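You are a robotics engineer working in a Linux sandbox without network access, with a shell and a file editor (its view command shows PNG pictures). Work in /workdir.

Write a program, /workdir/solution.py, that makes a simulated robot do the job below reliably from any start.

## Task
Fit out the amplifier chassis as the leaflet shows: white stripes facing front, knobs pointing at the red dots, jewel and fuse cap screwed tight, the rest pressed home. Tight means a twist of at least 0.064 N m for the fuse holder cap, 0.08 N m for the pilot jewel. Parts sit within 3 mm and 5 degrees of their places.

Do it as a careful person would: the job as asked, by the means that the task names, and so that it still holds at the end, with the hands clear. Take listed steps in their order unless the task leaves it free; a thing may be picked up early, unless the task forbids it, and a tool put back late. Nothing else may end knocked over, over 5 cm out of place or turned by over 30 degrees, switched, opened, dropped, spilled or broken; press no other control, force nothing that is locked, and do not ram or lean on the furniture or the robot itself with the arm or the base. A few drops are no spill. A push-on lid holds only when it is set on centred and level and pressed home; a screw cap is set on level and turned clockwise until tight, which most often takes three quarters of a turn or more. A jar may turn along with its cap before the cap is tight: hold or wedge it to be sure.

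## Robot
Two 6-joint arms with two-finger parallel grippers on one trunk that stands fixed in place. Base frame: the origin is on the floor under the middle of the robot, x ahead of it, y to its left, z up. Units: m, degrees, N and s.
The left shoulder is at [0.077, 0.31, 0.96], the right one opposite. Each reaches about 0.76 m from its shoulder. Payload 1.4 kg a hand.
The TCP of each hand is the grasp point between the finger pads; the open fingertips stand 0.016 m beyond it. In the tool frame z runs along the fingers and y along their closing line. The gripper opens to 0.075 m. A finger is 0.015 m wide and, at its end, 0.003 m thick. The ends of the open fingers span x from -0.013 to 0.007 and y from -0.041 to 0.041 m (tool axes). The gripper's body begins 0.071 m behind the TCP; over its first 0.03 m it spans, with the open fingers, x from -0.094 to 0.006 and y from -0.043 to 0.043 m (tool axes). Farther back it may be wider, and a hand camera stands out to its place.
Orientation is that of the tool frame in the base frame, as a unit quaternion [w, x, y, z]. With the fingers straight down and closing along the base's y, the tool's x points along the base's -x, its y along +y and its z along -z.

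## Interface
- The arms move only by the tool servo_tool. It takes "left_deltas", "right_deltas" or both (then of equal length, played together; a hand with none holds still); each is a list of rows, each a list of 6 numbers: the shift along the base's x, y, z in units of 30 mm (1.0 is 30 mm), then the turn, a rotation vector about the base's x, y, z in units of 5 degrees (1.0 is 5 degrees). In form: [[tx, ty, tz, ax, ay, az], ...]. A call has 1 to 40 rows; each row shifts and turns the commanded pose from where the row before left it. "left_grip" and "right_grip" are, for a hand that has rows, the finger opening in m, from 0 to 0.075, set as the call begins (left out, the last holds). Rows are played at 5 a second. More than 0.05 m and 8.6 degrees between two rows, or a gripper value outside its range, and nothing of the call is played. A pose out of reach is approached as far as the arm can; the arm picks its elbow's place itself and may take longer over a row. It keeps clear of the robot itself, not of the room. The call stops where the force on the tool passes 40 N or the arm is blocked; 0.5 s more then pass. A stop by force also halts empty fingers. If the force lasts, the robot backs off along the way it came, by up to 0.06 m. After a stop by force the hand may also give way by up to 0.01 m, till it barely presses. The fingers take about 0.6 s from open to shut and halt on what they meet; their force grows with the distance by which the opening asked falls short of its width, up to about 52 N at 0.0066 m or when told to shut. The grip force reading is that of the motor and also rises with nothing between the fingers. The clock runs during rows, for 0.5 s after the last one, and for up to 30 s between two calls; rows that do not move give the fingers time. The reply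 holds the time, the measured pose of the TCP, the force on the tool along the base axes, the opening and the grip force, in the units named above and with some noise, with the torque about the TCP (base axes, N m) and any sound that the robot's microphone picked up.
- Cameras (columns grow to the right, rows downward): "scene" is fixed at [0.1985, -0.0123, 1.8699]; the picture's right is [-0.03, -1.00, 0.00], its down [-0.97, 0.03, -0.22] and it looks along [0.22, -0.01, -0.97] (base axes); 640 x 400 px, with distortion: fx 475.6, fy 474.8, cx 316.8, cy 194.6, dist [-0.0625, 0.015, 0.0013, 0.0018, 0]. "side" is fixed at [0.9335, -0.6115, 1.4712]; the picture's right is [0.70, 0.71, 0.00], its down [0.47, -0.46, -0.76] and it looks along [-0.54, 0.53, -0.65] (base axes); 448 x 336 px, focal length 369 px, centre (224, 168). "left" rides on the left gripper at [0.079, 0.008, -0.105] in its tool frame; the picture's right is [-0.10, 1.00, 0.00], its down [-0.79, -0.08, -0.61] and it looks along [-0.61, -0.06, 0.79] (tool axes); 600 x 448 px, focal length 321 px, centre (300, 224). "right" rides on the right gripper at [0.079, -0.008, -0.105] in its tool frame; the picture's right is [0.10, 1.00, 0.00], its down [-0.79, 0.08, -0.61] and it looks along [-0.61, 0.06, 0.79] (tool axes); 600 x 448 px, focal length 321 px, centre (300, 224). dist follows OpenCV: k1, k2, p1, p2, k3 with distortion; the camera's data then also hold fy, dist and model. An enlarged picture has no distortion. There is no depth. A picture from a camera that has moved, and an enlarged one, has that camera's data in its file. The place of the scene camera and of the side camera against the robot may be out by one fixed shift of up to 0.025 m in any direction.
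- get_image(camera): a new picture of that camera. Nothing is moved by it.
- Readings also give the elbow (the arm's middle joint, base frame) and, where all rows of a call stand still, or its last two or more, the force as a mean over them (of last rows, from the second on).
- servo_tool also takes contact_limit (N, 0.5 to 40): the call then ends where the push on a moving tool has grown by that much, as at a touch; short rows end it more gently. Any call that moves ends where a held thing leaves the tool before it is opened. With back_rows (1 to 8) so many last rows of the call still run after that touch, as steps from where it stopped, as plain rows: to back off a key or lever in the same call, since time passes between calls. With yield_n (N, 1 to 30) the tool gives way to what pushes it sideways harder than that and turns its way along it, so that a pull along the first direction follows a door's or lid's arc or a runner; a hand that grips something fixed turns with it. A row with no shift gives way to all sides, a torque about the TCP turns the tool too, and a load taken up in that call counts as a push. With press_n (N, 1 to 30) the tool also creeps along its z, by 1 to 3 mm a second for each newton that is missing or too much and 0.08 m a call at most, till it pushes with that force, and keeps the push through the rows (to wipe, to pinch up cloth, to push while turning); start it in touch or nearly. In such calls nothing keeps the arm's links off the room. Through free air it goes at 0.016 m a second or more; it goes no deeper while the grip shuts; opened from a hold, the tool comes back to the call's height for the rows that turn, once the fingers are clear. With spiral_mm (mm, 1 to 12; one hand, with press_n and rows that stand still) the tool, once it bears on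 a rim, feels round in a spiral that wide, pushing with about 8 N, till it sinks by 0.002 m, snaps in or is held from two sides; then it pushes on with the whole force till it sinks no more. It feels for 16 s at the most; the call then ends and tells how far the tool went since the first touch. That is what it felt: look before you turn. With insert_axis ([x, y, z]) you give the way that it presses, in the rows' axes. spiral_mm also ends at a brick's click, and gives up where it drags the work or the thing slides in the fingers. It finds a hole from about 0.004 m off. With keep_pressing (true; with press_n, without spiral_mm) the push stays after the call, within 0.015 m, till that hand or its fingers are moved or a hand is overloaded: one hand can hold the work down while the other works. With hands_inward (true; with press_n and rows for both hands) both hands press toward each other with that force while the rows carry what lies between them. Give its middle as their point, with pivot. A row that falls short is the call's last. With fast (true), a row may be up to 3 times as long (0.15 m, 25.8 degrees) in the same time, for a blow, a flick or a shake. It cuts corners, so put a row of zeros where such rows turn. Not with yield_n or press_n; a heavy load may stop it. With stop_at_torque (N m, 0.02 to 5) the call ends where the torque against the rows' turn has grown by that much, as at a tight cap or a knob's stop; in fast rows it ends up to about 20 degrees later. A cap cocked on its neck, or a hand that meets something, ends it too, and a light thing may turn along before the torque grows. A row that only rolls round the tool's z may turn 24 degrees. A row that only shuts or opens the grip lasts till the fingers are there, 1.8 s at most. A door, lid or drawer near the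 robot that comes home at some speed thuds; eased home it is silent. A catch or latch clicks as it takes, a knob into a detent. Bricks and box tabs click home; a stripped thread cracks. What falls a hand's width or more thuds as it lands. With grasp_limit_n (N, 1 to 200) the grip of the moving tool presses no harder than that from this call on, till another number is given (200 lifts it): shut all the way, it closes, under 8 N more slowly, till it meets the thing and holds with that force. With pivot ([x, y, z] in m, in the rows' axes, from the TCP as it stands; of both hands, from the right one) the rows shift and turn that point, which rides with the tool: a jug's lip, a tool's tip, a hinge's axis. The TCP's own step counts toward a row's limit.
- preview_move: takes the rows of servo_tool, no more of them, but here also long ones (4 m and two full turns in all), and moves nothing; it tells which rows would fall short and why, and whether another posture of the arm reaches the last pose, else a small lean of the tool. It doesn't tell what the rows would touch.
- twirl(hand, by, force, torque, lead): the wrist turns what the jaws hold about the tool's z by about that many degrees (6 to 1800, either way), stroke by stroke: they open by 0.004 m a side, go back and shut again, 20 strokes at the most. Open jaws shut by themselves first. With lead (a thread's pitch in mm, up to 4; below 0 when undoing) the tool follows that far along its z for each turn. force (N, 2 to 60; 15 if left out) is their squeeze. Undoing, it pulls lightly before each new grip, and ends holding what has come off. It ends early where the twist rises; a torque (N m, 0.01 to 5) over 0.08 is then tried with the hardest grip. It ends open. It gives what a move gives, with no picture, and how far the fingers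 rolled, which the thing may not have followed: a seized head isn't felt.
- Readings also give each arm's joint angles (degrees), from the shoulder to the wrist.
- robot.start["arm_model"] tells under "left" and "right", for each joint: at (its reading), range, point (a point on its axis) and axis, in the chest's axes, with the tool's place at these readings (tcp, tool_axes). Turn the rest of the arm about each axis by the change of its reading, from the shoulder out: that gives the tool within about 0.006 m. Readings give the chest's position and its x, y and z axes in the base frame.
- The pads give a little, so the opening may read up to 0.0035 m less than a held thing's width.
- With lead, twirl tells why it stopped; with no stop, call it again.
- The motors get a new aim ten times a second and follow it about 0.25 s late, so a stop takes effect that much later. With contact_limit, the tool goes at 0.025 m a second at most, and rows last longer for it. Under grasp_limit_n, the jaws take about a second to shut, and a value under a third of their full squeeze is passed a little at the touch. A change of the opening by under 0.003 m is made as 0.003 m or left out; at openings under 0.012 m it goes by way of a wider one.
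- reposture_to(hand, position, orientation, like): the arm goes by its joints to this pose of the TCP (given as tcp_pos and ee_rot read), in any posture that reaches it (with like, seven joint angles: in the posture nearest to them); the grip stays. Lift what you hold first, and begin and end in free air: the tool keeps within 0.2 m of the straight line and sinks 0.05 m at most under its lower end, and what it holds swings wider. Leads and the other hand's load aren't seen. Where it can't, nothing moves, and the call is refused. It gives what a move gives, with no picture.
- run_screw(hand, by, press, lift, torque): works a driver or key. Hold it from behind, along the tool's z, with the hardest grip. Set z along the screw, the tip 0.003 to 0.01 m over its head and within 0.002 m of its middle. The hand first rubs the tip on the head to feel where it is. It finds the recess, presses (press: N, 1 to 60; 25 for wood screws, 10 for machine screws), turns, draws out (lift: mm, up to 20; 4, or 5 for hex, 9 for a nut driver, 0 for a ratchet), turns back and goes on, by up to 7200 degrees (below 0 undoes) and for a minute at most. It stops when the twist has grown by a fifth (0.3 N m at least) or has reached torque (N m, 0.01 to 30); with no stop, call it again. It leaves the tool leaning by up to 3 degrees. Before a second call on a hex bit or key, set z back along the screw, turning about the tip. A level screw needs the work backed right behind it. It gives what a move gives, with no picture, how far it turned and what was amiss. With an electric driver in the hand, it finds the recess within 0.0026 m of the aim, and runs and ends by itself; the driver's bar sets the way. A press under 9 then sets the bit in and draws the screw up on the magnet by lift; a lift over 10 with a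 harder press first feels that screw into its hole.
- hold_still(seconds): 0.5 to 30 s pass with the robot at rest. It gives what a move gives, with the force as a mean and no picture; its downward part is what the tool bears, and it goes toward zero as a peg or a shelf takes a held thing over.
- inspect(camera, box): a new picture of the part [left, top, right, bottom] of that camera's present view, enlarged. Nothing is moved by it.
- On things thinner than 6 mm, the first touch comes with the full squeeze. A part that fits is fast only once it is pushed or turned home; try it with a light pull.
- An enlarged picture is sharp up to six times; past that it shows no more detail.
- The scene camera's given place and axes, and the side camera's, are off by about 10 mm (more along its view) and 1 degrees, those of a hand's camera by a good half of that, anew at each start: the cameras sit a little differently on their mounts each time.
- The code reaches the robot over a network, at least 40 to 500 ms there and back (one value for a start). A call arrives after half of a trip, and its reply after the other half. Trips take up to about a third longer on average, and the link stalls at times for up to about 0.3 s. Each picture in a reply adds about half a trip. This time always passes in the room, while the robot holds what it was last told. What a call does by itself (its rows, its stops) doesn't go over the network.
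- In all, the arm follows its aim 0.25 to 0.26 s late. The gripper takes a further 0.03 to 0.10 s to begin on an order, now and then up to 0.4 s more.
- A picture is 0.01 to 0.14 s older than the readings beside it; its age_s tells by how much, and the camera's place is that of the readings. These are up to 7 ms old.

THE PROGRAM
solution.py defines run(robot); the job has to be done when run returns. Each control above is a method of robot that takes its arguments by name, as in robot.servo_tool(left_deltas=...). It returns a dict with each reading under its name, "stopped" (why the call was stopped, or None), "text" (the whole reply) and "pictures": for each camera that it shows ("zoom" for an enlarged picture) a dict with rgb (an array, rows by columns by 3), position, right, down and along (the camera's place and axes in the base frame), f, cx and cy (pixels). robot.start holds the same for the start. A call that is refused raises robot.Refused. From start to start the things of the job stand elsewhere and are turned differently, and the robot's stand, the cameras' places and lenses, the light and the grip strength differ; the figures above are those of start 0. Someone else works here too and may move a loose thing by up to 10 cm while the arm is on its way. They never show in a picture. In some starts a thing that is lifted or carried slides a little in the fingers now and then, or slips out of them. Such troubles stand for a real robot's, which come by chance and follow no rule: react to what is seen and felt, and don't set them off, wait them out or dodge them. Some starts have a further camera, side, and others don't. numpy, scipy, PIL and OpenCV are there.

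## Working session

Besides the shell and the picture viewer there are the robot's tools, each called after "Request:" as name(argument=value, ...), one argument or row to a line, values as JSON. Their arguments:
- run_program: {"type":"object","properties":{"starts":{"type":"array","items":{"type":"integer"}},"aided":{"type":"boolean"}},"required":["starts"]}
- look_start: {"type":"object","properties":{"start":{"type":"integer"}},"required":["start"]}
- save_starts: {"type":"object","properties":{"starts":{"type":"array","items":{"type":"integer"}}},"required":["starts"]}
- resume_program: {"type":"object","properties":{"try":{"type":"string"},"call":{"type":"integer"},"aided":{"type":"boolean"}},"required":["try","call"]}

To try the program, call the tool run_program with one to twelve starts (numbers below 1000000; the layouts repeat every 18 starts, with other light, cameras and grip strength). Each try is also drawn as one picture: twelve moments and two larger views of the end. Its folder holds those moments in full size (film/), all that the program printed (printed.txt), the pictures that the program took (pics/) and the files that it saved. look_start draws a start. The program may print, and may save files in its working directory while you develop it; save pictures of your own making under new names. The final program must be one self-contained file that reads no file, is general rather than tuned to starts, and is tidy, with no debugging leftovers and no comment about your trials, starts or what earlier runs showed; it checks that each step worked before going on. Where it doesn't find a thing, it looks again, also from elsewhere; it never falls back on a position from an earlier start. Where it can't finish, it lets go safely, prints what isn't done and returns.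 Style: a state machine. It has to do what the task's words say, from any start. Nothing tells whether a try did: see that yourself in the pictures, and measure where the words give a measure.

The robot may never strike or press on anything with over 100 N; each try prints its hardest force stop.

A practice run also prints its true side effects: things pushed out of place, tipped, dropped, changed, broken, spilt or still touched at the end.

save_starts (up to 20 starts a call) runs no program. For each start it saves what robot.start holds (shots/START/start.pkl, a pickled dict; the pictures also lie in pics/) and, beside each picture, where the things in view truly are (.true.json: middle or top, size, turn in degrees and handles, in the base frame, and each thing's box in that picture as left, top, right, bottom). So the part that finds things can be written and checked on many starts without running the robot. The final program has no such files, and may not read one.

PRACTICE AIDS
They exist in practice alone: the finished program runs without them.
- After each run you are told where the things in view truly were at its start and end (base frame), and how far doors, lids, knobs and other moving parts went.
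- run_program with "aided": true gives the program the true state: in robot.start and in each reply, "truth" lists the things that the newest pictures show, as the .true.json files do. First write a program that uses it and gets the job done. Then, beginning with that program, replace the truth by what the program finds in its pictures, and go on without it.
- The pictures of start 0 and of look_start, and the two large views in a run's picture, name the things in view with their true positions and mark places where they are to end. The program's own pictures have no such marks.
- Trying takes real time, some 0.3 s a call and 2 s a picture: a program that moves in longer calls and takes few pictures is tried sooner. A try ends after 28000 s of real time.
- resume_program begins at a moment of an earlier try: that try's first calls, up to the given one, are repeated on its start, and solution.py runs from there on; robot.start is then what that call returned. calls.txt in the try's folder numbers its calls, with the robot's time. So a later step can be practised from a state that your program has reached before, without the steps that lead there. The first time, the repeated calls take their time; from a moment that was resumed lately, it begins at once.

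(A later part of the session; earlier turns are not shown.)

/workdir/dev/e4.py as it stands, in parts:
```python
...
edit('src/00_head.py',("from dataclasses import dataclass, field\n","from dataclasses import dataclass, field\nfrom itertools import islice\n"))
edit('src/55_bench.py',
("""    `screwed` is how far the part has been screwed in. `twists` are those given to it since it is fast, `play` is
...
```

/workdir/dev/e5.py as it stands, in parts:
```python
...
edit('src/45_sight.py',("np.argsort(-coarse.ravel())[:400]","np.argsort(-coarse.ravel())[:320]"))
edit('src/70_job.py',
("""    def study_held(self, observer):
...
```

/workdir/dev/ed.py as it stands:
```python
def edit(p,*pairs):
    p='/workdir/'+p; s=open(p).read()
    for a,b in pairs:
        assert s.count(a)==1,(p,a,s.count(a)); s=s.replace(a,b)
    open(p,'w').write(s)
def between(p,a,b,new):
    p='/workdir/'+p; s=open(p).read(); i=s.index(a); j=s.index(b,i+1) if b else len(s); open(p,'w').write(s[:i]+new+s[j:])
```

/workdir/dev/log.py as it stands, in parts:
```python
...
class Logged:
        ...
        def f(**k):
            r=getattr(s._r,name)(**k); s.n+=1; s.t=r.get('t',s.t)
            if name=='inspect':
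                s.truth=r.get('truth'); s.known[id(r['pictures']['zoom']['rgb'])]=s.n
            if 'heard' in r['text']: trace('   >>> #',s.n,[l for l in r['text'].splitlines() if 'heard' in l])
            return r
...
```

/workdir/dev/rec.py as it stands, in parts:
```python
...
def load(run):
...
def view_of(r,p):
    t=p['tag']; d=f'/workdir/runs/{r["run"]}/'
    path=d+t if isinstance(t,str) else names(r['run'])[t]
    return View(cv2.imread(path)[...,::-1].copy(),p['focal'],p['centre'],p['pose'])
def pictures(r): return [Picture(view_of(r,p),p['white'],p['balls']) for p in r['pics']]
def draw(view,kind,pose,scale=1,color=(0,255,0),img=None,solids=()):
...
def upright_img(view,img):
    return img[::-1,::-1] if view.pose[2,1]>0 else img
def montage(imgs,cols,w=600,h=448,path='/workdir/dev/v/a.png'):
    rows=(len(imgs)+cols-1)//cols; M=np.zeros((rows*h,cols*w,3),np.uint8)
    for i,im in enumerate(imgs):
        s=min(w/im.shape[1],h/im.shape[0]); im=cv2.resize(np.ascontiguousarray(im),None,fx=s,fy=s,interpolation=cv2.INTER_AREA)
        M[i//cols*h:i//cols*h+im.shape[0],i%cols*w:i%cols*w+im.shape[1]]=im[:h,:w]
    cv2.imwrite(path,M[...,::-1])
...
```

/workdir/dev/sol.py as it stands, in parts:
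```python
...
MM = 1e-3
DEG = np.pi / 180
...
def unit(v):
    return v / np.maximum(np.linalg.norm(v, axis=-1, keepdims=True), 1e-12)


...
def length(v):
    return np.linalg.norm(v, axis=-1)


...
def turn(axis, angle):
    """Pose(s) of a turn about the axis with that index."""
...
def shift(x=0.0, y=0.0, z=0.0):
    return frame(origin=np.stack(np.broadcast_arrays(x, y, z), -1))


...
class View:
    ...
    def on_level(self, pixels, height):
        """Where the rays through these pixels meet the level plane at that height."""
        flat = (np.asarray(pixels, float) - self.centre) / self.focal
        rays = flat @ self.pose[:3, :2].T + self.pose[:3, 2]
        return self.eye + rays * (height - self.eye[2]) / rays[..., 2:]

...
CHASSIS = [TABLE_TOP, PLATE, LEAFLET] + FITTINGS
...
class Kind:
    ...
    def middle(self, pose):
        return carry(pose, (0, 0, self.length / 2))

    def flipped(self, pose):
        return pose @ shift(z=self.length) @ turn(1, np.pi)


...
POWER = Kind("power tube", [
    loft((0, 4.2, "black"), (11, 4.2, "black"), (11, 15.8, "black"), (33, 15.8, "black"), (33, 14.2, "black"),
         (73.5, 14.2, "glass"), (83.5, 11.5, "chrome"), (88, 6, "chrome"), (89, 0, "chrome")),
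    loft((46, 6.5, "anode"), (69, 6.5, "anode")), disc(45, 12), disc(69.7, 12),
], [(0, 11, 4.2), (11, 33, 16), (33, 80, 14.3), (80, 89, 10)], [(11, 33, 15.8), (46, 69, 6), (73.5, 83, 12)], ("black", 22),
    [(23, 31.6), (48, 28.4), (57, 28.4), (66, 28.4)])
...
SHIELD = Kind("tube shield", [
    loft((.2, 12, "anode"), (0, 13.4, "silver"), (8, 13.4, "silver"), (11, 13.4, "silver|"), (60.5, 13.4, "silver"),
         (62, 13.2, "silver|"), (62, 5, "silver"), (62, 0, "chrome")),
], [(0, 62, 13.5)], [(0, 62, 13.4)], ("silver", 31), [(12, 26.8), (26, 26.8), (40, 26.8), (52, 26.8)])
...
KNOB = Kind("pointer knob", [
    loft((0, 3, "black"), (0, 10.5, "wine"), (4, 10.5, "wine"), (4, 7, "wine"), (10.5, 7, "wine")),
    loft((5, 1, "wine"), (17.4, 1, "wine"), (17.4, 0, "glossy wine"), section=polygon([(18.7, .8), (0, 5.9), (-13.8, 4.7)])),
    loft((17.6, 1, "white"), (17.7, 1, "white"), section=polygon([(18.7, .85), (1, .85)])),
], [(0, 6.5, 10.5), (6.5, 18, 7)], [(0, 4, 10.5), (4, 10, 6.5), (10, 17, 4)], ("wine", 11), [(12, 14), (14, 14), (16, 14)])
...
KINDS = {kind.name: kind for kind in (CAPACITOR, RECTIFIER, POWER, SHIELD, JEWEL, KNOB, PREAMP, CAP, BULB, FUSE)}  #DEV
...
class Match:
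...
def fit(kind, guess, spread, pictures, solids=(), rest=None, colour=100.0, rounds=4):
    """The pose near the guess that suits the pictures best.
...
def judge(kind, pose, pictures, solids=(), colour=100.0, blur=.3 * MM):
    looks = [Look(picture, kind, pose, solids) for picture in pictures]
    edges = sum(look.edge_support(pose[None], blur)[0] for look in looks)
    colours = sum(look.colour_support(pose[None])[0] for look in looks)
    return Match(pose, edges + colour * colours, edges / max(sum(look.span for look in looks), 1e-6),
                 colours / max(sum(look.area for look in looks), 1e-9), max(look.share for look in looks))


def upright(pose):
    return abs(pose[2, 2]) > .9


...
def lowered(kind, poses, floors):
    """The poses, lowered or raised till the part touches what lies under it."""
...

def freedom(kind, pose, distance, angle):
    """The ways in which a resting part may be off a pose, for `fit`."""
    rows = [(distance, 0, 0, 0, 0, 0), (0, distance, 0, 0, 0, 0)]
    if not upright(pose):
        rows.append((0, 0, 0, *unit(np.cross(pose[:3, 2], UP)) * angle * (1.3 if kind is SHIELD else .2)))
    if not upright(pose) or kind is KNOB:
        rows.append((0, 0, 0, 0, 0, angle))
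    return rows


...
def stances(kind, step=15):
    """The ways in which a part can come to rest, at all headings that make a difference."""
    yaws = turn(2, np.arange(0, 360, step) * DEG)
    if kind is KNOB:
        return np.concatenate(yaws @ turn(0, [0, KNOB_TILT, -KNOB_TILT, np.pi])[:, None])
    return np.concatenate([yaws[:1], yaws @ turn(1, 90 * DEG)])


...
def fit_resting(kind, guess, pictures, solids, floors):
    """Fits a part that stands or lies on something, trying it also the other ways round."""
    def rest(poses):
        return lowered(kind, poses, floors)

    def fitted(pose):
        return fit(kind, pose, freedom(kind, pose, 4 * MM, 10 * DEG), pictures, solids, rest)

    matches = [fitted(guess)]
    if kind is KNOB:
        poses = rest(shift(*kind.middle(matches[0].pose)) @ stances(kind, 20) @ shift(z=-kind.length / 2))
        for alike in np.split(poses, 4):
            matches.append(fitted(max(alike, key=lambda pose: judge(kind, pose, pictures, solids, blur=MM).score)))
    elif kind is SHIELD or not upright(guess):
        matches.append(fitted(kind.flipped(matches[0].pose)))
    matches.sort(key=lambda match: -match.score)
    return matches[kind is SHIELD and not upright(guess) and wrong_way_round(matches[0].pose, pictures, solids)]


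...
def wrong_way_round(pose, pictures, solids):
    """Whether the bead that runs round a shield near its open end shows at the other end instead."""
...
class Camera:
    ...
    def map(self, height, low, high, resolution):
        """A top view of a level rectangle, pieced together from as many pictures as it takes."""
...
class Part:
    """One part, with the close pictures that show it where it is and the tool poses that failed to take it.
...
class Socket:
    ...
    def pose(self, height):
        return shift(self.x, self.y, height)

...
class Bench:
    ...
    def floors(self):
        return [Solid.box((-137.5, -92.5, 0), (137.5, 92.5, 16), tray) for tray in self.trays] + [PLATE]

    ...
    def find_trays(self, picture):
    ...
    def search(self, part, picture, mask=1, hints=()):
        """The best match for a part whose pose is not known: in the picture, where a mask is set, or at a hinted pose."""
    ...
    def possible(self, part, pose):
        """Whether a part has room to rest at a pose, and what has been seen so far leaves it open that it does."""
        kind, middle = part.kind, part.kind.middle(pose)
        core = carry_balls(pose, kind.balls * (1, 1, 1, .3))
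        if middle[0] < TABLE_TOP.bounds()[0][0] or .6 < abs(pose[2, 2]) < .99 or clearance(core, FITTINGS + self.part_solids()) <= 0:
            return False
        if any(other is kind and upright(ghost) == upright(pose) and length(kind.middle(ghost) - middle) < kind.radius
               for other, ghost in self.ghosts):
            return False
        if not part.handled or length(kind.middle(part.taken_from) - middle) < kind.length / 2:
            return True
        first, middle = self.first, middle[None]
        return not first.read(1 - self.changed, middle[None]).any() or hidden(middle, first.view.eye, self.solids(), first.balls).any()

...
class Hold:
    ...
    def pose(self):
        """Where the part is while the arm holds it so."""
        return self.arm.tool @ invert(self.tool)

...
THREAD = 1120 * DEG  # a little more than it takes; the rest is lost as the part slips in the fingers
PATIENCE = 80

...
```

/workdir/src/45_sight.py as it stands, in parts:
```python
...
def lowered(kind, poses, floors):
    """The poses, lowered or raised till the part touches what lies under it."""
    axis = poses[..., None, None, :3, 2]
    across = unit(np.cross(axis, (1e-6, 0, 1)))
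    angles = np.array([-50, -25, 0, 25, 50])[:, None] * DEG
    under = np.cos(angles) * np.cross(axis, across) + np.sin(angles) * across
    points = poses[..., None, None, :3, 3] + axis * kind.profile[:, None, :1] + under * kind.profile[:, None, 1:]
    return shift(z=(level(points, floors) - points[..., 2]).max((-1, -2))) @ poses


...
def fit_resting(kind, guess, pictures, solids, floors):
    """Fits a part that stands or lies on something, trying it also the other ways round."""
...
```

```bash
cd /workdir/dev; python3 - <<'E'
from rec import *
R=load('035_start117')
ims=[]
for r in R:
    if r['name']=='seen' and r['n'] in (250,252,264,276,290,330): 
        v=view_of(r,r['pics'][0]); im=np.ascontiguousarray(upright_img(v,draw(v,r['K'],r['match']['pose']))); cv2.putText(im,str(r['n']),(5,20),0,.6,(255,255,0),2); ims.append(im)
montage(ims,3,500,380)
E
awk 'NR>500' ../runs/035_start117/trace.txt | grep -v -e 'gone' -e '  search [^p]' -e 'search p[^o]' -e refit -e bead -e drift| cut -c1-145 | tail -52
```

```text
== choose power tube #397 t=723
plan power tube [-84. 250. -26.] left slant 90 tool [-6.  0. 66.] roll 0.00 start 0.16 total 3.21 via [-210.   50.  -42.] [-0.9  0.5  0. ]
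== pick power tube #397 t=723
  seen power tube [-91.6 239.  -24.6] ax [-0.26 -0.96  0.06] e0.05 c-0.06 s1.00 moved [ 0.2 -0.4 -0.3] 1d ERR [  4.4  33.  -19.6] tilt 87/134 yaw
== survey power tube #399 t=730
  search power tube [-94.2 194.4  13.7] ax [ 0.05 -1.    0.04] e0.11 c0.52 s1.00 ERR [  1.8 -11.6  18.7] tilt 88/134 yaw 111.0
  search pointer knob [ -61.3 -305.1  -33. ] ax [0. 0. 1.] e0.22 c0.96 s1.00 ERR [-1.3 -0.1  0. ] tilt 0/0 yaw -90.0
  search pointer knob [ -61.6 -365.3  -33. ] ax [0. 0. 1.] e0.21 c0.97 s1.00 ERR [-1.6 -0.3  0. ] tilt 0/0 yaw -90.0
  search pointer knob [ -61.5 -245.5  -33. ] ax [0. 0. 1.] e0.22 c0.96 s1.00 ERR [-1.5 -0.5  0. ] tilt 0/0 yaw -90.0
== choose power tube #408 t=737
  seen power tube [-94.7 204.3  12.7] ax [ 0.    0.99 -0.12] e0.11 c0.50 s0.99 moved [ 0.   0.1 -0.1] 1d ERR [ 1.3 -1.7 17.7] tilt 97/134 yaw 111
plan power tube [-95. 204.  13.] left slant 56 tool [-8.  0. 29.] roll 0.00 start 0.50 total 3.02 direct
== pick power tube #409 t=737
  seen power tube [-93.  206.9   5.3] ax [ 0.01 -0.97  0.25] e0.09 c0.52 s1.00 moved [ 0.4  0.5 -1.4] 2d ERR [ 3.   0.9 10.3] tilt 75/134 yaw 111
== choose power tube #411 t=759
plan power tube [-93. 206.   7.] left slant 63 tool [-1.  0. 57.] roll -0.00 start 0.15 total 1.09 direct
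== pick power tube #411 t=759
  seen power tube [-94.6 205.1   5.7] ax [-0.05  0.92 -0.39] e0.13 c0.57 s1.00 moved [ 0.1  0.  -0.2] 1d ERR [ 1.4 -0.9 10.7] tilt 113/134 yaw 11
== choose power tube #413 t=766
plan power tube [-95. 205.   6.] left slant 90 tool [-6.  0. 66.] roll -0.00 start 0.16 total 3.21 via [-210.   50.  -42.] [-0.9  0.5  0. ]
== pick power tube #413 t=766
  seen power tube [-94.2 203.6   3.5] ax [-0.08  0.89 -0.45] e0.10 c0.44 s1.00 moved [ 0.3 -1.8 -0.9] 2d ERR [ 1.8 -2.4  8.5] tilt 117/134 yaw 11
    approach 36 off [ 1.1 -0.1  2.6  0.3 -0.6 -0.4]
    approach 23 off [ 1.   3.3 -0.5 -0.   0.2  0.6]
    approach 11 off [-0.2 -0.2 -0.7 -0.1  0.3  0.2]
    approach 0 off [-0.5 -0.   0.7 -0.1  0.1  0.1]
  grip 26.9 of 28.4 off [-0.6 -0.  -0.7 -0.1 -0.   0.2]
== put_down power tube #421 t=777
    approach 20 off [ 0.4  1.2  2.  -0.2  0.  -0. ]
    approach 11 off [ 0.7 -0.3  0.9 -0.2  0.  -0. ]
    approach 4 off [ 0.6 -0.5  7.4 -0.2  0.  -0. ]
    approach 0 off [ 0.4 -0.9 10.8  0.3 -0.4 -0.1]
!! Trouble something is in the hand's way #426 
== recover power tube #426 t=783
== survey power tube #428 t=786
  search power tube [-216.    52.   -41.9] ax [-0.87  0.5   0.  ] e0.41 c0.64 s1.00 ERR [-0.   1.   0.1] tilt 90/92 yaw -125.0
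== choose power tube #437 t=791
  seen power tube [-215.3   51.4  -42.2] ax [-0.87  0.49 -0.07] e0.40 c0.51 s0.98 moved [ 0.   0.  -0.6] 1d ERR [ 0.7  0.4 -0.2] tilt 94/92 yaw -
plan power tube [-215.   51.  -42.] right slant 63 tool [-5.  0. 60.] roll 0.00 start 0.19 total 1.06 direct
== pick power tube #438 t=791
  seen power tube [-217.    51.1  -43.7] ax [-0.87  0.5  -0.03] e0.31 c0.53 s1.00 moved [-0.1 -0.1 -1.6] 2d ERR [-1.   0.1 -1.7] tilt 92/92 yaw -
    approach 36 off [-1.3  0.1  2.2  0.1 -0.2 -0.2]
    approach 23 off [ 0.4  0.7  0.9  0.3 -0.2  0.5]
    approach 11 off [ 0.1 -0.4  0.6  0.   0.1 -0.1]
    approach 0 off [-1.   1.2 -0.2 -0.2  0.2 -0. ]
  grip 27.7 of 28.4 off [ 0.2  0.9 -1.1  0.2  0.1 -0. ]
    approach 20 off [-0.3  2.1  1.1  0.3 -0.   0.3]
    approach 11 off [-0.7 -0.8 -0.3  0.1  0.2 -0.1]
    approach 4 off [-0.7 -1.2 -0.5 -0.2  0.2 -0.1]
    approach 0 off [ 1.2  0.2  0.5  0.1 -0.3 -0.1]
    approach -2 off [ 1.2  0.1  1.  -0.  -0.2 -0.1]
END 458 828.2 cpu 221
```

View /workdir/dev/v/a.png

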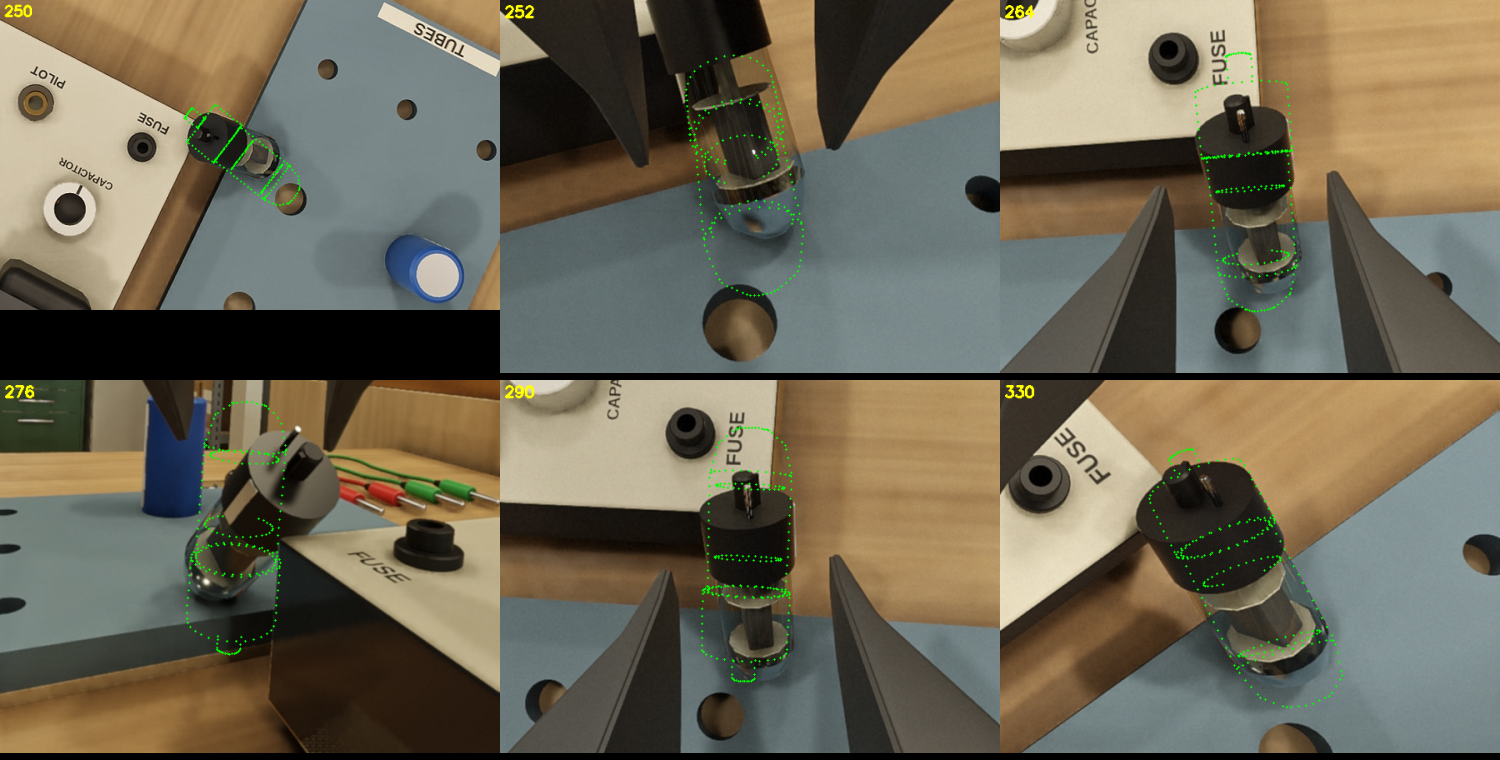

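```bash
cd /workdir; sed -n '/^class Look/,/^def judge/p' src/45_sight.py; sed -n '/^class Kind/,/^RECTIFIER/p' src/40_parts.py
```

```text
class Look:
    """What a picture should show of a part near some pose: stretches of edge and patches of material."""

    def __init__(self, picture, kind, pose, solids=None, patches=150):
        self.picture, view = picture, picture.view
        eye = carry(invert(pose), view.eye)
        self.scale = view.focal / max(view.depth(kind.middle(pose)), .03)

        areas = np.maximum((kind.faces[:, 3:6] * unit(eye - kind.faces[:, :3])).sum(1), 0)
        chosen = np.searchsorted(np.cumsum(areas), (np.arange(patches) + .5) * areas.sum() / patches)
        faces = kind.faces[chosen]
        rays = unit(eye - kind.edges[:, :3])
        one, other = (kind.edges[:, 6:9] * rays).sum(1) > 0, (kind.edges[:, 9:12] * rays).sum(1) > 0
        edges = kind.edges[(one != other) | (one & (kind.edges[:, 12] > 0))]

        points = np.vstack([faces[:, :3], edges[:, :3]])
        outer = ~hidden(points, eye, kind.opaque)
        placed = carry(pose, points)
        pixels = view.project(placed)
        seen = outer & view.shows(pixels, 2) & (picture.read(picture.shown, placed[None])[0] > .9)
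        if solids is not None:
            seen[seen] = ~hidden(placed[seen], view.eye, solids, picture.balls)
        self.share = seen[:patches].sum() / max(outer[:patches].sum(), 1)
        faces, self.patch = faces[seen[:patches]], areas.sum() / patches
        normals, rays = unit(faces[:, 3:6]), unit(eye - faces[:, :3])
        mirrors_ground = (2 * (normals * rays).sum(1)[:, None] * normals - rays) @ pose[2, :3] < 0
        self.faces = faces[~mirrors_ground | (faces[:, 6] != NAMES.index("silver"))]
        edges = edges[seen[patches:]]
        spans = (view.project(carry(pose, edges[:, :3] + edges[:, 3:6])) - pixels[patches:][seen[patches:]]) @ (1, 1j)
        weights = -spans ** 2 / np.maximum(np.abs(spans), 1e-6) / self.scale
        self.points, self.weights = edges[:, :3], np.c_[weights.real, weights.imag]
        self.span, self.area = np.abs(weights).sum(), len(faces) * self.patch

    def edge_support(self, poses, blur):
        """The length of the part's edges that the picture bears out, at each of these poses."""
        if not len(self.points):
            return np.zeros(len(poses))
        image = self.picture.edge_map(2 ** int(np.clip(np.log2(blur * self.scale) + .5, 0, 3)))
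        return np.einsum("nmk,mk->n", self.picture.read(image, carry(poses, self.points)), self.weights)

    def colour_support(self, poses):
        """The area of the part that has the right colours, less that which has wrong ones."""
        support = np.zeros(len(poses))
        for material in np.unique(self.faces[:, 6]):
            points = carry(poses, self.faces[self.faces[:, 6] == material, :3])
            support += self.picture.read(self.picture.odds(NAMES[int(material)]), points).sum(1)
        return support * self.patch


@dataclass
class Match:
    """A fitted pose, with how well edges and colours agree (up to about 1) and how much was in sight."""
    pose: np.ndarray
    score: float
    edges: float
    colours: float
    share: float


def fit(kind, guess, spread, pictures, solids=(), rest=None, colour=100.0, rounds=4):
    """The pose near the guess that suits the pictures best.

    Each row of `spread` is a shift and a turn about the part's middle by which the guess may be off.
    `rest`, if given, lowers poses onto what lies under them.
    """
    random = np.random.default_rng(0)
    spread, middle = np.asarray(spread, float), shift(z=kind.length / 2)
    mean, root = np.zeros(len(spread)), np.eye(len(spread))

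    def poses(draws):
        moved = advance(guess @ middle, draws @ spread) @ invert(middle)
        return rest(moved) if rest else moved

    for stage in range(rounds):
        looks = [Look(picture, kind, poses(mean[None])[0], solids) for picture in pictures]
        for _ in range(3):
            draws = mean + np.vstack([0 * mean, random.normal(size=(150 if stage else 600, len(mean))) @ root])
            tried = poses(draws)
            blur = .3 * np.sqrt(carry(tried, [(0, 0, 0), (0, 0, kind.length)])[..., :2].var(0).sum() / 4)
            scores = sum(look.edge_support(tried, blur) + colour * look.colour_support(tried) for look in looks)
            scores -= 2 * MM * (draws ** 2).sum(1) + (2.5 * kind.middle(tried)[:, 2] if rest else 0)
            best = draws[np.argsort(-scores)[:20]]
            mean = best[:3].mean(0)
            root = np.linalg.cholesky(.8 * (best - mean).T @ (best - mean) / len(best) + .2 * root.T @ root).T
    return judge(kind, poses(mean[None])[0], pictures, solids, colour)


def judge(kind, pose, pictures, solids=(), colour=100.0, blur=.3 * MM):
class Kind:
    """A kind of part, in millimetres.

    `bodies` are what it looks like, `bulk` and `opaque` cylinders (foot, top, radius) that it fills and
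    that can't be seen through, `mark` its most telling material and where that is, and `holds` the
    heights at which it can be gripped, with its width there.
    """

    def __init__(self, name, bodies, bulk, opaque, mark, holds):
        self.name, self.mark, self.holds = name, mark, MM * np.array(holds)
        self.faces, self.edges = (np.vstack(arrays) for arrays in zip(*bodies))
        self.length, self.radius = MM * bulk[-1][1], MM * max(radius for *_, radius in bulk)
        self.bulk, self.opaque = ([Solid.cylinder(np.eye(4), MM * radius, MM * foot, MM * top) for foot, top, radius in rows]
                                  for rows in (bulk, opaque))
        self.profile = MM * np.array([(z, radius) for foot, top, radius in bulk
                                      for z in np.linspace(foot, top, 2 + int(top - foot) // 4)])

    def solids(self, pose):
        return [solid.moved(pose) for solid in self.bulk]

    @property
    def balls(self):
        """Balls that fill the part."""
        heights = np.linspace(.6 * self.radius, self.length - .6 * self.radius, 1 + int(self.length / self.radius))
        return np.array([(0, 0, z, 1.15 * self.radius) for z in heights])

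    def middle(self, pose):
        return carry(pose, (0, 0, self.length / 2))

    def flipped(self, pose):
        return pose @ shift(z=self.length) @ turn(1, np.pi)


RECTIFIER = Kind("rectifier tube", [
```

```bash
cd /workdir/dev; export OMP_NUM_THREADS=1 OPENBLAS_NUM_THREADS=1; cp sol.py sol_old.py; python3 - <<'E'
from ed import *
edit('src/45_sight.py',
("angle * (1.3 if kind is SHIELD else .2)))","angle * (1.3 if kind is SHIELD or abs(pose[2, 2]) > LEANING else .2)))"),
('''def freedom(kind''','''def leanings(kind, pose, floors):
    """Poses near that of a lying part in which it would lean on the edge of a floor."""
    axis = unit(pose[:3, 2] * (1, 1, 0))
    middles = kind.middle(pose) + np.outer(np.linspace(-.2, .2, 5) * kind.length, axis)
    yaws, tilts = np.arctan2(axis[1], axis[0]) + np.array([-20, 0, 20, 160, 180, 200]) * DEG, np.arange(30, 151, 5) * DEG
    poses = shift(*middles.T)[:, None, None] @ turn(2, yaws)[:, None] @ turn(1, tilts) @ shift(z=-kind.length / 2)
    poses = lowered(kind, poses.reshape(-1, len(tilts), 4, 4), floors)
    return [pose for pose in poses[np.arange(len(poses)), kind.middle(poses)[..., 2].argmin(1)] if abs(pose[2, 2]) > LEANING]


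def freedom(kind'''),
('''    matches = [fitted(guess)]
    if kind is KNOB:
        poses = rest(shift(*kind.middle(matches[0].pose)) @ stances(kind, 20) @ shift(z=-kind.length / 2))
        for alike in np.split(poses, 4):
            matches.append(fitted(max(alike, key=lambda pose: judge(kind, pose, pictures, solids, blur=MM).score)))
    elif kind is SHIELD or not upright(guess):
        matches.append(fitted(kind.flipped(matches[0].pose)))
    matches.sort(key=lambda match: -match.score)
    return matches[kind is SHIELD and not upright(guess) and wrong_way_round(matches[0].pose, pictures, solids)]
''','''    def best_of(match, groups):
        starts = [max(poses, key=lambda pose: judge(kind, pose, pictures, solids, blur=MM).score) for poses in groups if len(poses)]
        return max([match, *map(fitted, starts)], key=lambda match: match.score)

    match = fitted(guess)
    if kind is KNOB:
        return best_of(match, np.split(rest(shift(*kind.middle(match.pose)) @ stances(kind, 20) @ shift(z=-kind.length / 2)), 4))
    if not upright(guess):
        match = best_of(match, [leanings(kind, match.pose, floors)])
    elif kind is not SHIELD:
        return match
    matches = sorted([match, fitted(kind.flipped(match.pose))], key=lambda match: -match.score)
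    return matches[kind is SHIELD and not upright(guess) and wrong_way_round(matches[0].pose, pictures, solids)]
'''))
edit('src/55_bench.py',(".6 < abs(pose[2, 2]) < .99",".88 < abs(pose[2, 2]) < .99"))
edit('src/70_job.py',("PATIENCE = 80","PATIENCE = 200  # steps for one socket"))
E
sed -n 1,45p ../src/45_sight.py
```

```text
# ---------------------------------------------------------------------------------------------
# Finding parts in pictures
# ---------------------------------------------------------------------------------------------

def hidden(points, eye, solids, balls=()):
    """Which of the points the solids or the balls hide from the eye."""
    rays = unit(eye - points)
    probes = points[:, None] + rays[:, None] * 1.5 * MM * 1.18 ** np.arange(30)[:, None]
    blocked = clearance(np.concatenate([probes, 0 * probes[..., :1]], -1), solids, 0) < -.4 * MM
    if len(balls):
        toward = balls[:, :3] - points[:, None]
        ahead = np.clip((toward * rays[:, None]).sum(-1), 0, length(eye - points)[:, None] - .04)
        blocked |= (length(toward - ahead[..., None] * rays[:, None]) < balls[:, 3] + 1.5 * MM).any(1)
    return blocked


class Picture:
    """A view, prepared for matching: its edges, and the odds of each material against the bare ground."""

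    def __init__(self, view, white, balls=()):
        self.view, self.balls, self.maps = view, balls, {}
        self.white = white  #DEV
        self.shown = cv2.erode(view.rgb.any(-1).astype(np.uint8), np.ones((5, 5), np.uint8)).astype(np.float32)
        logs = np.log(cv2.GaussianBlur(view.rgb.astype(np.float32), (0, 0), .8) / np.float32(white) + .05)
        self.colours = logs @ np.float32([[1 / 3, 1, 0], [1 / 3, -1, 1], [1 / 3, 0, -1]])
        slopes = cv2.Sobel(self.colours, -1, 1, 0, scale=1 / 8) + 1j * cv2.Sobel(self.colours, -1, 0, 1, scale=1 / 8)
        doubled = (slopes ** 2).sum(-1)
        doubled *= self.shown / (np.abs(doubled) + np.float32(.03 ** 2))
        self.edges = np.dstack([doubled.real, doubled.imag])
        plate = np.full_like(self.shown, .01)
        view.paint(plate, PLATE.top(), .6)
        self.ground = sum(share * self.density(name) for name, share in GROUND.items()) + plate * self.density("plate") + .05

    def density(self, name):
        mean, spread, _ = map(np.float32, MATERIALS[name])
        return (1 + (((self.colours - mean) / spread) ** 2).sum(-1) / 6) ** -4.5 / np.float32(14 * spread.prod())

    def edge_map(self, blur):
        if blur not in self.maps:
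            sharp = cv2.GaussianBlur(self.edges, (0, 0), blur)
            self.maps[blur] = (sharp - cv2.GaussianBlur(sharp, (0, 0), 2.5 * blur)) * (1 + .6 * blur)
        return self.maps[blur]

    def odds(self, name):
        if name not in self.maps:
```

```bash
cd /workdir/dev; export OMP_NUM_THREADS=1 OPENBLAS_NUM_THREADS=1; python3 - <<'E'
from ed import *
edit('src/45_sight.py',('''-------

def hidden(''','''-------

LEANING = np.sin(14 * DEG)  # a lying part that slopes more than this rests on something at one end


def hidden('''))
E
cd ..; python3 dev/build.py log.py; cd dev; cat > ln.py <<'E'
"old vs new search on recorded maps after drops (handled parts), against truth"
from rec import *
import sol_old, time
from multiprocessing import Pool
cv2.setNumThreads(1)
def one(run):
    try: R=load(run)
    except Exception: return []
    S=[r for r in R if r['name']=='search']; P0=pictures(S[0])[0]; B=Bench(); B.find_trays(P0); out=[]; done=set()
    for r in R:
        if r['name']!='refit' or not r['truths'] or r['K'] is KNOB: continue
        k=r['K']; ts=[t for t in r['truths'] if t['name']==k.name]
        if not ts: continue
        t=min(ts,key=lambda t:length(t['p']-k.middle(r['guess'])))
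        if length(t['p']-k.middle(r['guess']))>.04 or upright(r['guess']): continue
        if not len(leanings(k,r['guess'],B.floors)): continue
        key=(k.name,tuple((t['p']*500).round()),len(r['pics']))
        if key in done: continue
        done.add(key)
        try: pics=pictures(r)
        except Exception: continue
        solids=CHASSIS+B.floors[:2]; res=[]
        for M in (sol_old,sol):
            t0=time.process_time(); m=M.fit_resting(M.KINDS[k.name],r['guess'],pics,solids,B.floors)
            res.append((length(k.middle(m.pose)-t['p'])*1e3,np.degrees(np.arccos(m.pose[2,2]))-t['tilt'],m.edges,time.process_time()-t0))
        out.append((run,r['n'],k.name,t['tilt'],len(pics),res))
    return out
if __name__=='__main__':
    O=[x for o in Pool(2).map(one,[os.path.basename(p) for p in sorted(glob.glob('/workdir/runs/'+sys.argv[1]+'_*'))],1) for x in o]
    for run,n,k,tilt,np_,(a,b) in O:
        if abs(a[0]-b[0])>3 or abs(a[1]-b[1])>8: print(run,n,k,'true',tilt,'pics',np_,'old d%.0f t%.0f e%.2f'%a[:3],'new d%.0f t%.0f e%.2f'%b[:3])
    print(len(O),np.mean([[a[0],b[0],a[3],b[3]] for *_,(a,b) in O],0))
E
time python3 ln.py '03[345]' 2>&1 | tail -50 | cut -c1-150
```

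```text
2544 lines
035_start117 250 power tube true 134 pics 1 old d25 t-53 e0.08 new d12 t-108 e0.15
035_start117 252 power tube true 134 pics 2 old d25 t-52 e0.04 new d14 t-101 e0.09
160 [1.529 1.391 0.347 0.497]
real	1m35.115s
user	2m47.661s
sys	0m0.808s
```

```bash
cd /workdir/dev; export OMP_NUM_THREADS=1 OPENBLAS_NUM_THREADS=1; cat > ln2.py <<'E'
from rec import *
R=load('035_start117'); S=[r for r in R if r['name']=='search']; B=Bench(); B.find_trays(pictures(S[0])[0]); solids=CHASSIS+B.floors[:2]; k=POWER
def show(tag,m): print('  ',tag,(k.middle(m.pose)*1e3).round(),m.pose[:3,2].round(2),'score %.0f e%.2f c%.2f'%(m.score*1e3,m.edges,m.colours))
true=None
for r in R:
    if r['K'] is k and r['name'] in('refit','search') and 240<r['n']<280:
        pics=pictures(r); print(r['name'],r['n'],len(pics))
        if true is None:
            best=None
            for yaw in range(0,360,15):
                g=shift(-.096,.206,-.005)@turn(2,yaw*DEG)@turn(1,134*DEG)@shift(z=-k.length/2); m=judge(k,g,pics,solids,blur=MM)
                if best is None or m.score>best.score: best=m
            true=best.pose; print((k.middle(lowered(k,true,B.floors))*1e3).round())
        show('true',fit(k,true,np.diag([MM]*3+[3*DEG]*3),pics,solids))
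        if r['name']=='refit':
            L=leanings(k,r['guess'],B.floors); print('   leans',len(L),sorted({int(np.degrees(np.arccos(p[2,2]))) for p in L}))
            show('fit',fit_resting(k,r['guess'],pics,solids,B.floors))
        else:
            B.first=pics[0]; B.changed=np.ones_like(pics[0].shown); p=Part(k); B.search(p,pics[0],mask=np.float32(length(pics[0].view.on_level(np.stack(np.meshgrid(*map(np.arange,pics[0].shown.shape[::-1])),-1),0)[...,:2]-(-.096,.206))<.06))
            for o in B.options: show('opt',o)
E
python3 ln2.py | cut -c1-150
```

```text
search 249 1
[-96. 206.  -4.]
   true [-96. 207.  -5.] [-0.07  0.7  -0.71] score 304 e0.31 c0.88
   opt [-96. 209. -17.] [-0.08  0.46  0.88] score 245 e0.23 c0.80
   opt [-93. 195. -14.] [0. 0. 1.] score 122 e0.13 c0.96
   opt [-92. 183.  16.] [-0.36  0.93 -0.  ] score 140 e0.14 c0.30
   opt [-96. 209. -16.] [-0.09  0.39  0.92] score 235 e0.20 c0.86
   opt [-96. 209. -17.] [-0.08  0.46  0.88] score 246 e0.23 c0.81
refit 250 1
   true [-96. 207.  -5.] [-0.07  0.71 -0.7 ] score 305 e0.33 c0.87
   leans 12 [35, 45, 54, 75, 110, 125, 135, 140]
   fit [-96. 209. -16.] [-0.07  0.43  0.9 ] score 212 e0.15 c0.84
refit 252 2
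   true [-96. 207.  -5.] [-0.07  0.71 -0.7 ] score 524 e0.32 c0.71
   leans 15 [40, 50, 70, 110, 119, 135, 140, 145, 150]
   fit [-96. 210. -18.] [-0.08  0.54  0.84] score 251 e0.09 c0.63
search 261 1
   true [-96. 207.  -5.] [-0.07  0.7  -0.71] score 308 e0.32 c0.88
   opt [-96. 209. -17.] [-0.08  0.46  0.88] score 247 e0.24 c0.79
   opt [-93. 195. -14.] [0. 0. 1.] score 125 e0.13 c0.95
   opt [-96. 209. -17.] [-0.08  0.46  0.88] score 249 e0.24 c0.80
   opt [-76. 199. -42.] [ 1.   -0.04 -0.  ] score 141 e0.17 c0.29
   opt [-95. 201. -13.] [-0.03 -0.07  1.  ] score 134 e0.14 c0.94
refit 262 1
   true [-96. 207.  -5.] [-0.07  0.71 -0.7 ] score 311 e0.33 c0.89
   leans 24 [29, 35, 40, 45, 54, 75, 110, 125, 135, 140, 150]
   fit [-96. 209. -16.] [-0.07  0.44  0.9 ] score 224 e0.18 c0.82
refit 264 2
   true [-96. 208.  -6.] [-0.08  0.71 -0.7 ] score 599 e0.29 c0.84
   leans 24 [29, 35, 40, 45, 54, 75, 110, 125, 135, 140, 150]
   fit [-96. 210. -16.] [-0.07  0.43  0.9 ] score 314 e0.10 c0.80
search 273 1
   true [-96. 207.  -5.] [-0.06  0.7  -0.71] score 305 e0.31 c0.87
   opt [-96. 209. -17.] [-0.08  0.46  0.89] score 251 e0.24 c0.81
   opt [-93. 195. -14.] [0. 0. 1.] score 125 e0.13 c0.95
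   opt [-94. 194.  13.] [ 0.24 -0.97  0.06] score 180 e0.11 c0.49
   opt [-92. 200. -13.] [ 0.15 -0.35 -0.92] score 184 e0.12 c0.90
   opt [-93. 192. -13.] [ 0.04 -0.04 -1.  ] score 135 e0.17 c0.99
refit 274 1
   true [-96. 207.  -5.] [-0.07  0.71 -0.7 ] score 313 e0.33 c0.88
   leans 20 [75, 105]
   fit [-96. 200. -14.] [0. 0. 1.] score 105 e0.06 c0.92
refit 276 2
   true [-95. 206.  -5.] [-0.04  0.69 -0.72] score 409 e0.17 c0.73
   leans 15 [70, 105]
   fit [-97. 209.  -9.] [0. 0. 1.] score 223 e0.04 c0.59
```

```bash
cd /workdir/dev; export OMP_NUM_THREADS=1 OPENBLAS_NUM_THREADS=1; python3 - <<'E'
from ed import *
edit('src/45_sight.py',('''lean on the edge of a floor."""''','''lean on the edge of a floor: foot down, and foot up."""'''),
('''    return [pose for pose in poses[np.arange(len(poses)), kind.middle(poses)[..., 2].argmin(1)] if abs(pose[2, 2]) > LEANING]
''','''    poses = poses[np.arange(len(poses)), kind.middle(poses)[..., 2].argmin(1)]
    return poses[poses[:, 2, 2] > LEANING], poses[poses[:, 2, 2] < -LEANING]
'''),("[leanings(kind, match.pose, floors)]","leanings(kind, match.pose, floors)"),
("np.linspace(-.2, .2, 5)","np.linspace(-.24, .24, 9)"))
E
cd ..; python3 dev/build.py log.py; cd dev; sed -i 's/L=leanings(k,r\[.guess.\],B.floors)/L=np.concatenate(leanings(k,r["guess"],B.floors))/' ln2.py;  python3 ln2.py | cut -c1-150 | grep -v leans
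```

```text
2545 lines
search 249 1
[-96. 206.  -4.]
   true [-96. 207.  -5.] [-0.07  0.7  -0.71] score 304 e0.31 c0.88
   opt [-96. 210. -17.] [-0.08  0.47  0.88] score 248 e0.24 c0.81
   opt [-93. 195. -14.] [0. 0. 1.] score 122 e0.13 c0.96
   opt [-96. 208. -16.] [-0.09  0.4   0.91] score 237 e0.21 c0.86
   opt [-96. 208. -16.] [-0.08  0.4   0.91] score 234 e0.21 c0.85
   opt [-96. 209. -17.] [-0.07  0.47  0.88] score 246 e0.23 c0.81
refit 250 1
   true [-96. 207.  -5.] [-0.07  0.71 -0.7 ] score 305 e0.33 c0.87
   fit [-96. 209. -17.] [-0.1   0.45  0.89] score 218 e0.15 c0.86
refit 252 2
   true [-96. 207.  -5.] [-0.07  0.71 -0.7 ] score 524 e0.32 c0.71
   fit [-96. 210. -18.] [-0.08  0.54  0.84] score 251 e0.09 c0.63
search 261 1
   true [-96. 207.  -5.] [-0.07  0.7  -0.71] score 308 e0.32 c0.88
   opt [-96. 210. -17.] [-0.08  0.47  0.88] score 252 e0.24 c0.81
   opt [-93. 195. -14.] [0. 0. 1.] score 125 e0.13 c0.95
   opt [-96. 209. -17.] [-0.08  0.46  0.88] score 252 e0.24 c0.81
   opt [-76. 199. -42.] [ 1.   -0.04 -0.  ] score 141 e0.17 c0.29
   opt [-94. 190. -13.] [-0.04 -0.   -1.  ] score 137 e0.19 c0.99
refit 262 1
   true [-96. 207.  -5.] [-0.07  0.71 -0.7 ] score 311 e0.33 c0.89
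   fit [-96. 209. -16.] [-0.07  0.43  0.9 ] score 225 e0.17 c0.85
refit 264 2
   true [-96. 208.  -6.] [-0.08  0.71 -0.7 ] score 599 e0.29 c0.84
   fit [-96. 209. -17.] [-0.07  0.45  0.89] score 323 e0.09 c0.83
search 273 1
   true [-96. 207.  -5.] [-0.06  0.7  -0.71] score 305 e0.31 c0.87
   opt [-96. 208. -15.] [-0.07  0.37  0.93] score 236 e0.20 c0.89
   opt [-93. 195. -14.] [0. 0. 1.] score 125 e0.13 c0.95
   opt [-94. 194.  13.] [ 0.24 -0.97  0.06] score 180 e0.11 c0.49
   opt [-92. 192. -13.] [ 0.11 -0.04 -0.99] score 144 e0.19 c0.98
   opt [-94. 191. -13.] [ 0.03 -0.04 -1.  ] score 135 e0.17 c1.00
refit 274 1
   true [-96. 207.  -5.] [-0.07  0.71 -0.7 ] score 313 e0.33 c0.88
   fit [-96. 200. -14.] [0. 0. 1.] score 105 e0.06 c0.92
refit 276 2
   true [-95. 206.  -5.] [-0.04  0.69 -0.72] score 409 e0.17 c0.73
   fit [-97. 209.  -9.] [0. 0. 1.] score 223 e0.04 c0.59
```

```bash
cd /workdir/dev; export OMP_NUM_THREADS=1 OPENBLAS_NUM_THREADS=1; cat > ln3.py <<'E'
from rec import *
R=load('035_start117'); S=[r for r in R if r['name']=='search']; B=Bench(); B.find_trays(pictures(S[0])[0]); solids=CHASSIS+B.floors[:2]; k=POWER
def show(tag,m): print('  ',tag,(k.middle(m.pose)*1e3).round(),m.pose[:3,2].round(2),'score %.0f e%.2f c%.2f'%(m.score*1e3,m.edges,m.colours))
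rest=lambda p:lowered(k,p,B.floors)
for r in R:
    if r['name']=='refit' and r['n'] in (250,262):
        pics=pictures(r); f=lambda g:fit(k,g,freedom(k,g,4*MM,10*DEG),pics,solids,rest)
        m=f(r['guess']); show('first',m)
        for G in leanings(k,m.pose,B.floors):
            ms=sorted((judge(k,p,pics,solids,blur=MM) for p in G),key=lambda m:-m.score)
            for m in ms[:3]: show('start',m); show('   ->',f(m.pose))
E
python3 ln3.py | cut -c1-150
```

```text
   first [-96. 222. -27.] [-0.02 -0.99 -0.15] score 130 e0.08 c0.38
   start [-97. 206. -21.] [-0.21  0.61  0.77] score 181 e0.10 c0.73
      -> [-96. 209. -17.] [-0.1   0.45  0.89] score 218 e0.15 c0.86
   start [-97. 206. -21.] [0.02 0.64 0.77] score 166 e0.10 c0.62
      -> [-96. 209. -16.] [-0.07  0.43  0.9 ] score 214 e0.15 c0.84
   start [-97. 211. -24.] [-0.24  0.73  0.64] score 156 e0.04 c0.64
      -> [-96. 209. -16.] [-0.1   0.45  0.89] score 219 e0.15 c0.86
   start [-97. 201. -16.] [-0.01 -0.57 -0.82] score 179 e0.08 c0.80
      -> [-97. 200. -12.] [-0.02 -0.28 -0.96] score 157 e0.09 c0.87
   start [-97. 206. -19.] [-0.02 -0.71 -0.71] score 165 e0.08 c0.63
      -> [-97. 200. -12.] [-0.02 -0.28 -0.96] score 156 e0.09 c0.87
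   start [-97. 211. -22.] [-0.02 -0.77 -0.64] score 158 e0.11 c0.49
      -> [-95. 204. -15.] [ 0.04 -0.51 -0.86] score 168 e0.08 c0.79
   first [-95. 204.  13.] [-0.02  1.   -0.1 ] score 176 e0.11 c0.48
   start [-95. 204. -19.] [-0.01  0.57  0.82] score 202 e0.12 c0.82
      -> [-96. 209. -16.] [-0.07  0.43  0.9 ] score 225 e0.17 c0.85
   start [-95. 210. -23.] [-0.01  0.71  0.71] score 190 e0.09 c0.73
      -> [-96. 209. -16.] [-0.07  0.43  0.9 ] score 225 e0.18 c0.85
   start [-96. 215. -22.] [-0.01  0.77  0.64] score 187 e0.10 c0.64
      -> [-96. 209. -16.] [-0.07  0.44  0.9 ] score 226 e0.18 c0.85
   start [-95. 204. -17.] [ 0.01 -0.64 -0.77] score 175 e0.08 c0.73
      -> [-94. 202. -16.] [ 0.11 -0.58 -0.81] score 195 e0.11 c0.83
   start [-95. 210. -22.] [ 0.01 -0.77 -0.64] score 168 e0.12 c0.54
      -> [-93. 203. -17.] [ 0.11 -0.6  -0.8 ] score 197 e0.11 c0.84
   start [-95. 199. -16.] [ 0.01 -0.57 -0.82] score 158 e0.02 c0.81
      -> [-96. 195. -13.] [-0.02 -0.07 -1.  ] score 130 e0.12 c0.95
```

```bash
cd /workdir/dev; export OMP_NUM_THREADS=1 OPENBLAS_NUM_THREADS=1; python3 - <<'E'
from ed import *
edit('src/45_sight.py',("np.array([-50, -25, 0, 25, 50])[:, None] * DEG","np.array([-50, -25, 0, 25, 50, 180])[:, None] * DEG"))
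between('src/45_sight.py','    yaws, tilts = np.arctan2(axis[1]','\n\ndef freedom','''    yaws = np.arctan2(axis[1], axis[0]) + np.array([-20, 0, 20, 160, 180, 200]) * DEG
    poses = shift(*middles.T)[:, None, None] @ turn(2, yaws)[:, None] @ turn(1, np.arange(25, 91, 5) * DEG)
    poses = poses.reshape(-1, *poses.shape[2:]) @ shift(z=-kind.length / 2)
    groups = []
    for poses in (lowered(kind, poses, floors), lowered(kind, kind.flipped(poses), floors)):
        lowest = kind.middle(poses)[..., 2].argmin(1)
        poses = poses[lowest > 0, lowest[lowest > 0]]
        groups.append(poses[np.abs(poses[:, 2, 2]) > LEANING])
    return groups
''')
E
cd ..; python3 dev/build.py log.py; cd dev; python3 ln2.py | cut -c1-150 | grep -v leans
```

```text
2549 lines
search 249 1
[-96. 206.  -4.]
   true [-96. 207.  -5.] [-0.07  0.7  -0.71] score 304 e0.31 c0.88
   opt [-96. 207.  -4.] [-0.07  0.71 -0.7 ] score 310 e0.32 c0.86
   opt [-93. 195. -14.] [0. 0. 1.] score 122 e0.13 c0.96
   opt [-96. 207.  -4.] [-0.07  0.71 -0.7 ] score 310 e0.32 c0.87
   opt [-96. 207.  -4.] [-0.07  0.71 -0.7 ] score 308 e0.32 c0.86
   opt [-96. 207.  -4.] [-0.07  0.71 -0.7 ] score 309 e0.32 c0.86
refit 250 1
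   true [-96. 207.  -5.] [-0.07  0.71 -0.7 ] score 305 e0.33 c0.87
   fit [-96. 207.  -4.] [-0.07  0.71 -0.7 ] score 310 e0.34 c0.87
refit 252 2
   true [-96. 207.  -5.] [-0.07  0.71 -0.7 ] score 524 e0.32 c0.71
   fit [-96. 207.  -4.] [-0.06  0.72 -0.69] score 473 e0.25 c0.70
search 261 1
   true [-96. 207.  -5.] [-0.07  0.7  -0.71] score 308 e0.32 c0.88
   opt [-96. 207.  -4.] [-0.07  0.71 -0.7 ] score 313 e0.33 c0.86
   opt [-93. 195. -14.] [0. 0. 1.] score 125 e0.13 c0.95
   opt [-96. 207.  -4.] [-0.06  0.71 -0.7 ] score 314 e0.33 c0.86
   opt [-81. 197. -18.] [ 0.49 -0.19  0.85] score 170 e0.15 c0.61
   opt [-94. 189. -13.] [-0.01 -0.01 -1.  ] score 137 e0.21 c0.98
refit 262 1
   true [-96. 207.  -5.] [-0.07  0.71 -0.7 ] score 311 e0.33 c0.89
   fit [-96. 207.  -4.] [-0.07  0.71 -0.7 ] score 311 e0.34 c0.87
refit 264 2
   true [-96. 208.  -6.] [-0.08  0.71 -0.7 ] score 599 e0.29 c0.84
   fit [-96. 208.  -4.] [-0.07  0.72 -0.69] score 559 e0.25 c0.83
search 273 1
   true [-96. 207.  -5.] [-0.06  0.7  -0.71] score 305 e0.31 c0.87
   opt [-96. 207.  -4.] [-0.07  0.71 -0.7 ] score 309 e0.32 c0.86
   opt [-93. 195. -14.] [0. 0. 1.] score 125 e0.13 c0.95
   opt [-96. 207.  -4.] [-0.07  0.71 -0.7 ] score 310 e0.32 c0.86
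   opt [-82. 197. -18.] [ 0.48 -0.18  0.86] score 161 e0.14 c0.59
   opt [-95. 189. -13.] [-0.03 -0.   -1.  ] score 137 e0.20 c0.98
refit 274 1
   true [-96. 207.  -5.] [-0.07  0.71 -0.7 ] score 313 e0.33 c0.88
   fit [-96. 200. -14.] [0. 0. 1.] score 105 e0.06 c0.92
refit 276 2
   true [-95. 206.  -5.] [-0.04  0.69 -0.72] score 409 e0.17 c0.73
   fit [-97. 209.  -9.] [0. 0. 1.] score 223 e0.04 c0.59
```

```bash
cd /workdir/dev; export OMP_NUM_THREADS=1 OPENBLAS_NUM_THREADS=1; sed -i 's/if not len(leanings(k,r\[.guess.\],B.floors)): continue/if not sum(map(len,leanings(k,r["guess"],B.floors))): continue/' ln.py; time python3 ln.py '03[345]' 2>&1 | tail -30 | cut -c1-150; time python3 as1.py '035' 2>&1 | tail -20 | cut -c1-200
```

```text
034_start103 60 rectifier tube true 90 pics 1 old d7 t7 e0.32 new d1 t-0 e0.35
035_start117 250 power tube true 134 pics 1 old d25 t-53 e0.08 new d2 t0 e0.34
035_start117 252 power tube true 134 pics 2 old d25 t-52 e0.04 new d2 t-0 e0.25
188 [1.429 1.185 0.303 0.659]
035_start118 power tube at [ 64. 214. -24.] d=[-7. -3. 19.] dtilt=33 (true 92)
035_start122 can capacitor at [-103.  331.   -2.] d=[-2. -6. 10.] dtilt=0 (true 0)
035_start122 power tube at [-105.  241.    2.] d=[-3. -6. 10.] dtilt=0 (true 0)
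035_start122 preamp tube at [-192.  289.  -14.] d=[-1. -3.  6.] dtilt=0 (true 0)
12 maps, cpu 27.863421079499997
real	1m51.303s
user	3m39.206s
sys	0m0.479s

real	2m52.077s
user	5m30.088s
sys	0m8.485s
```

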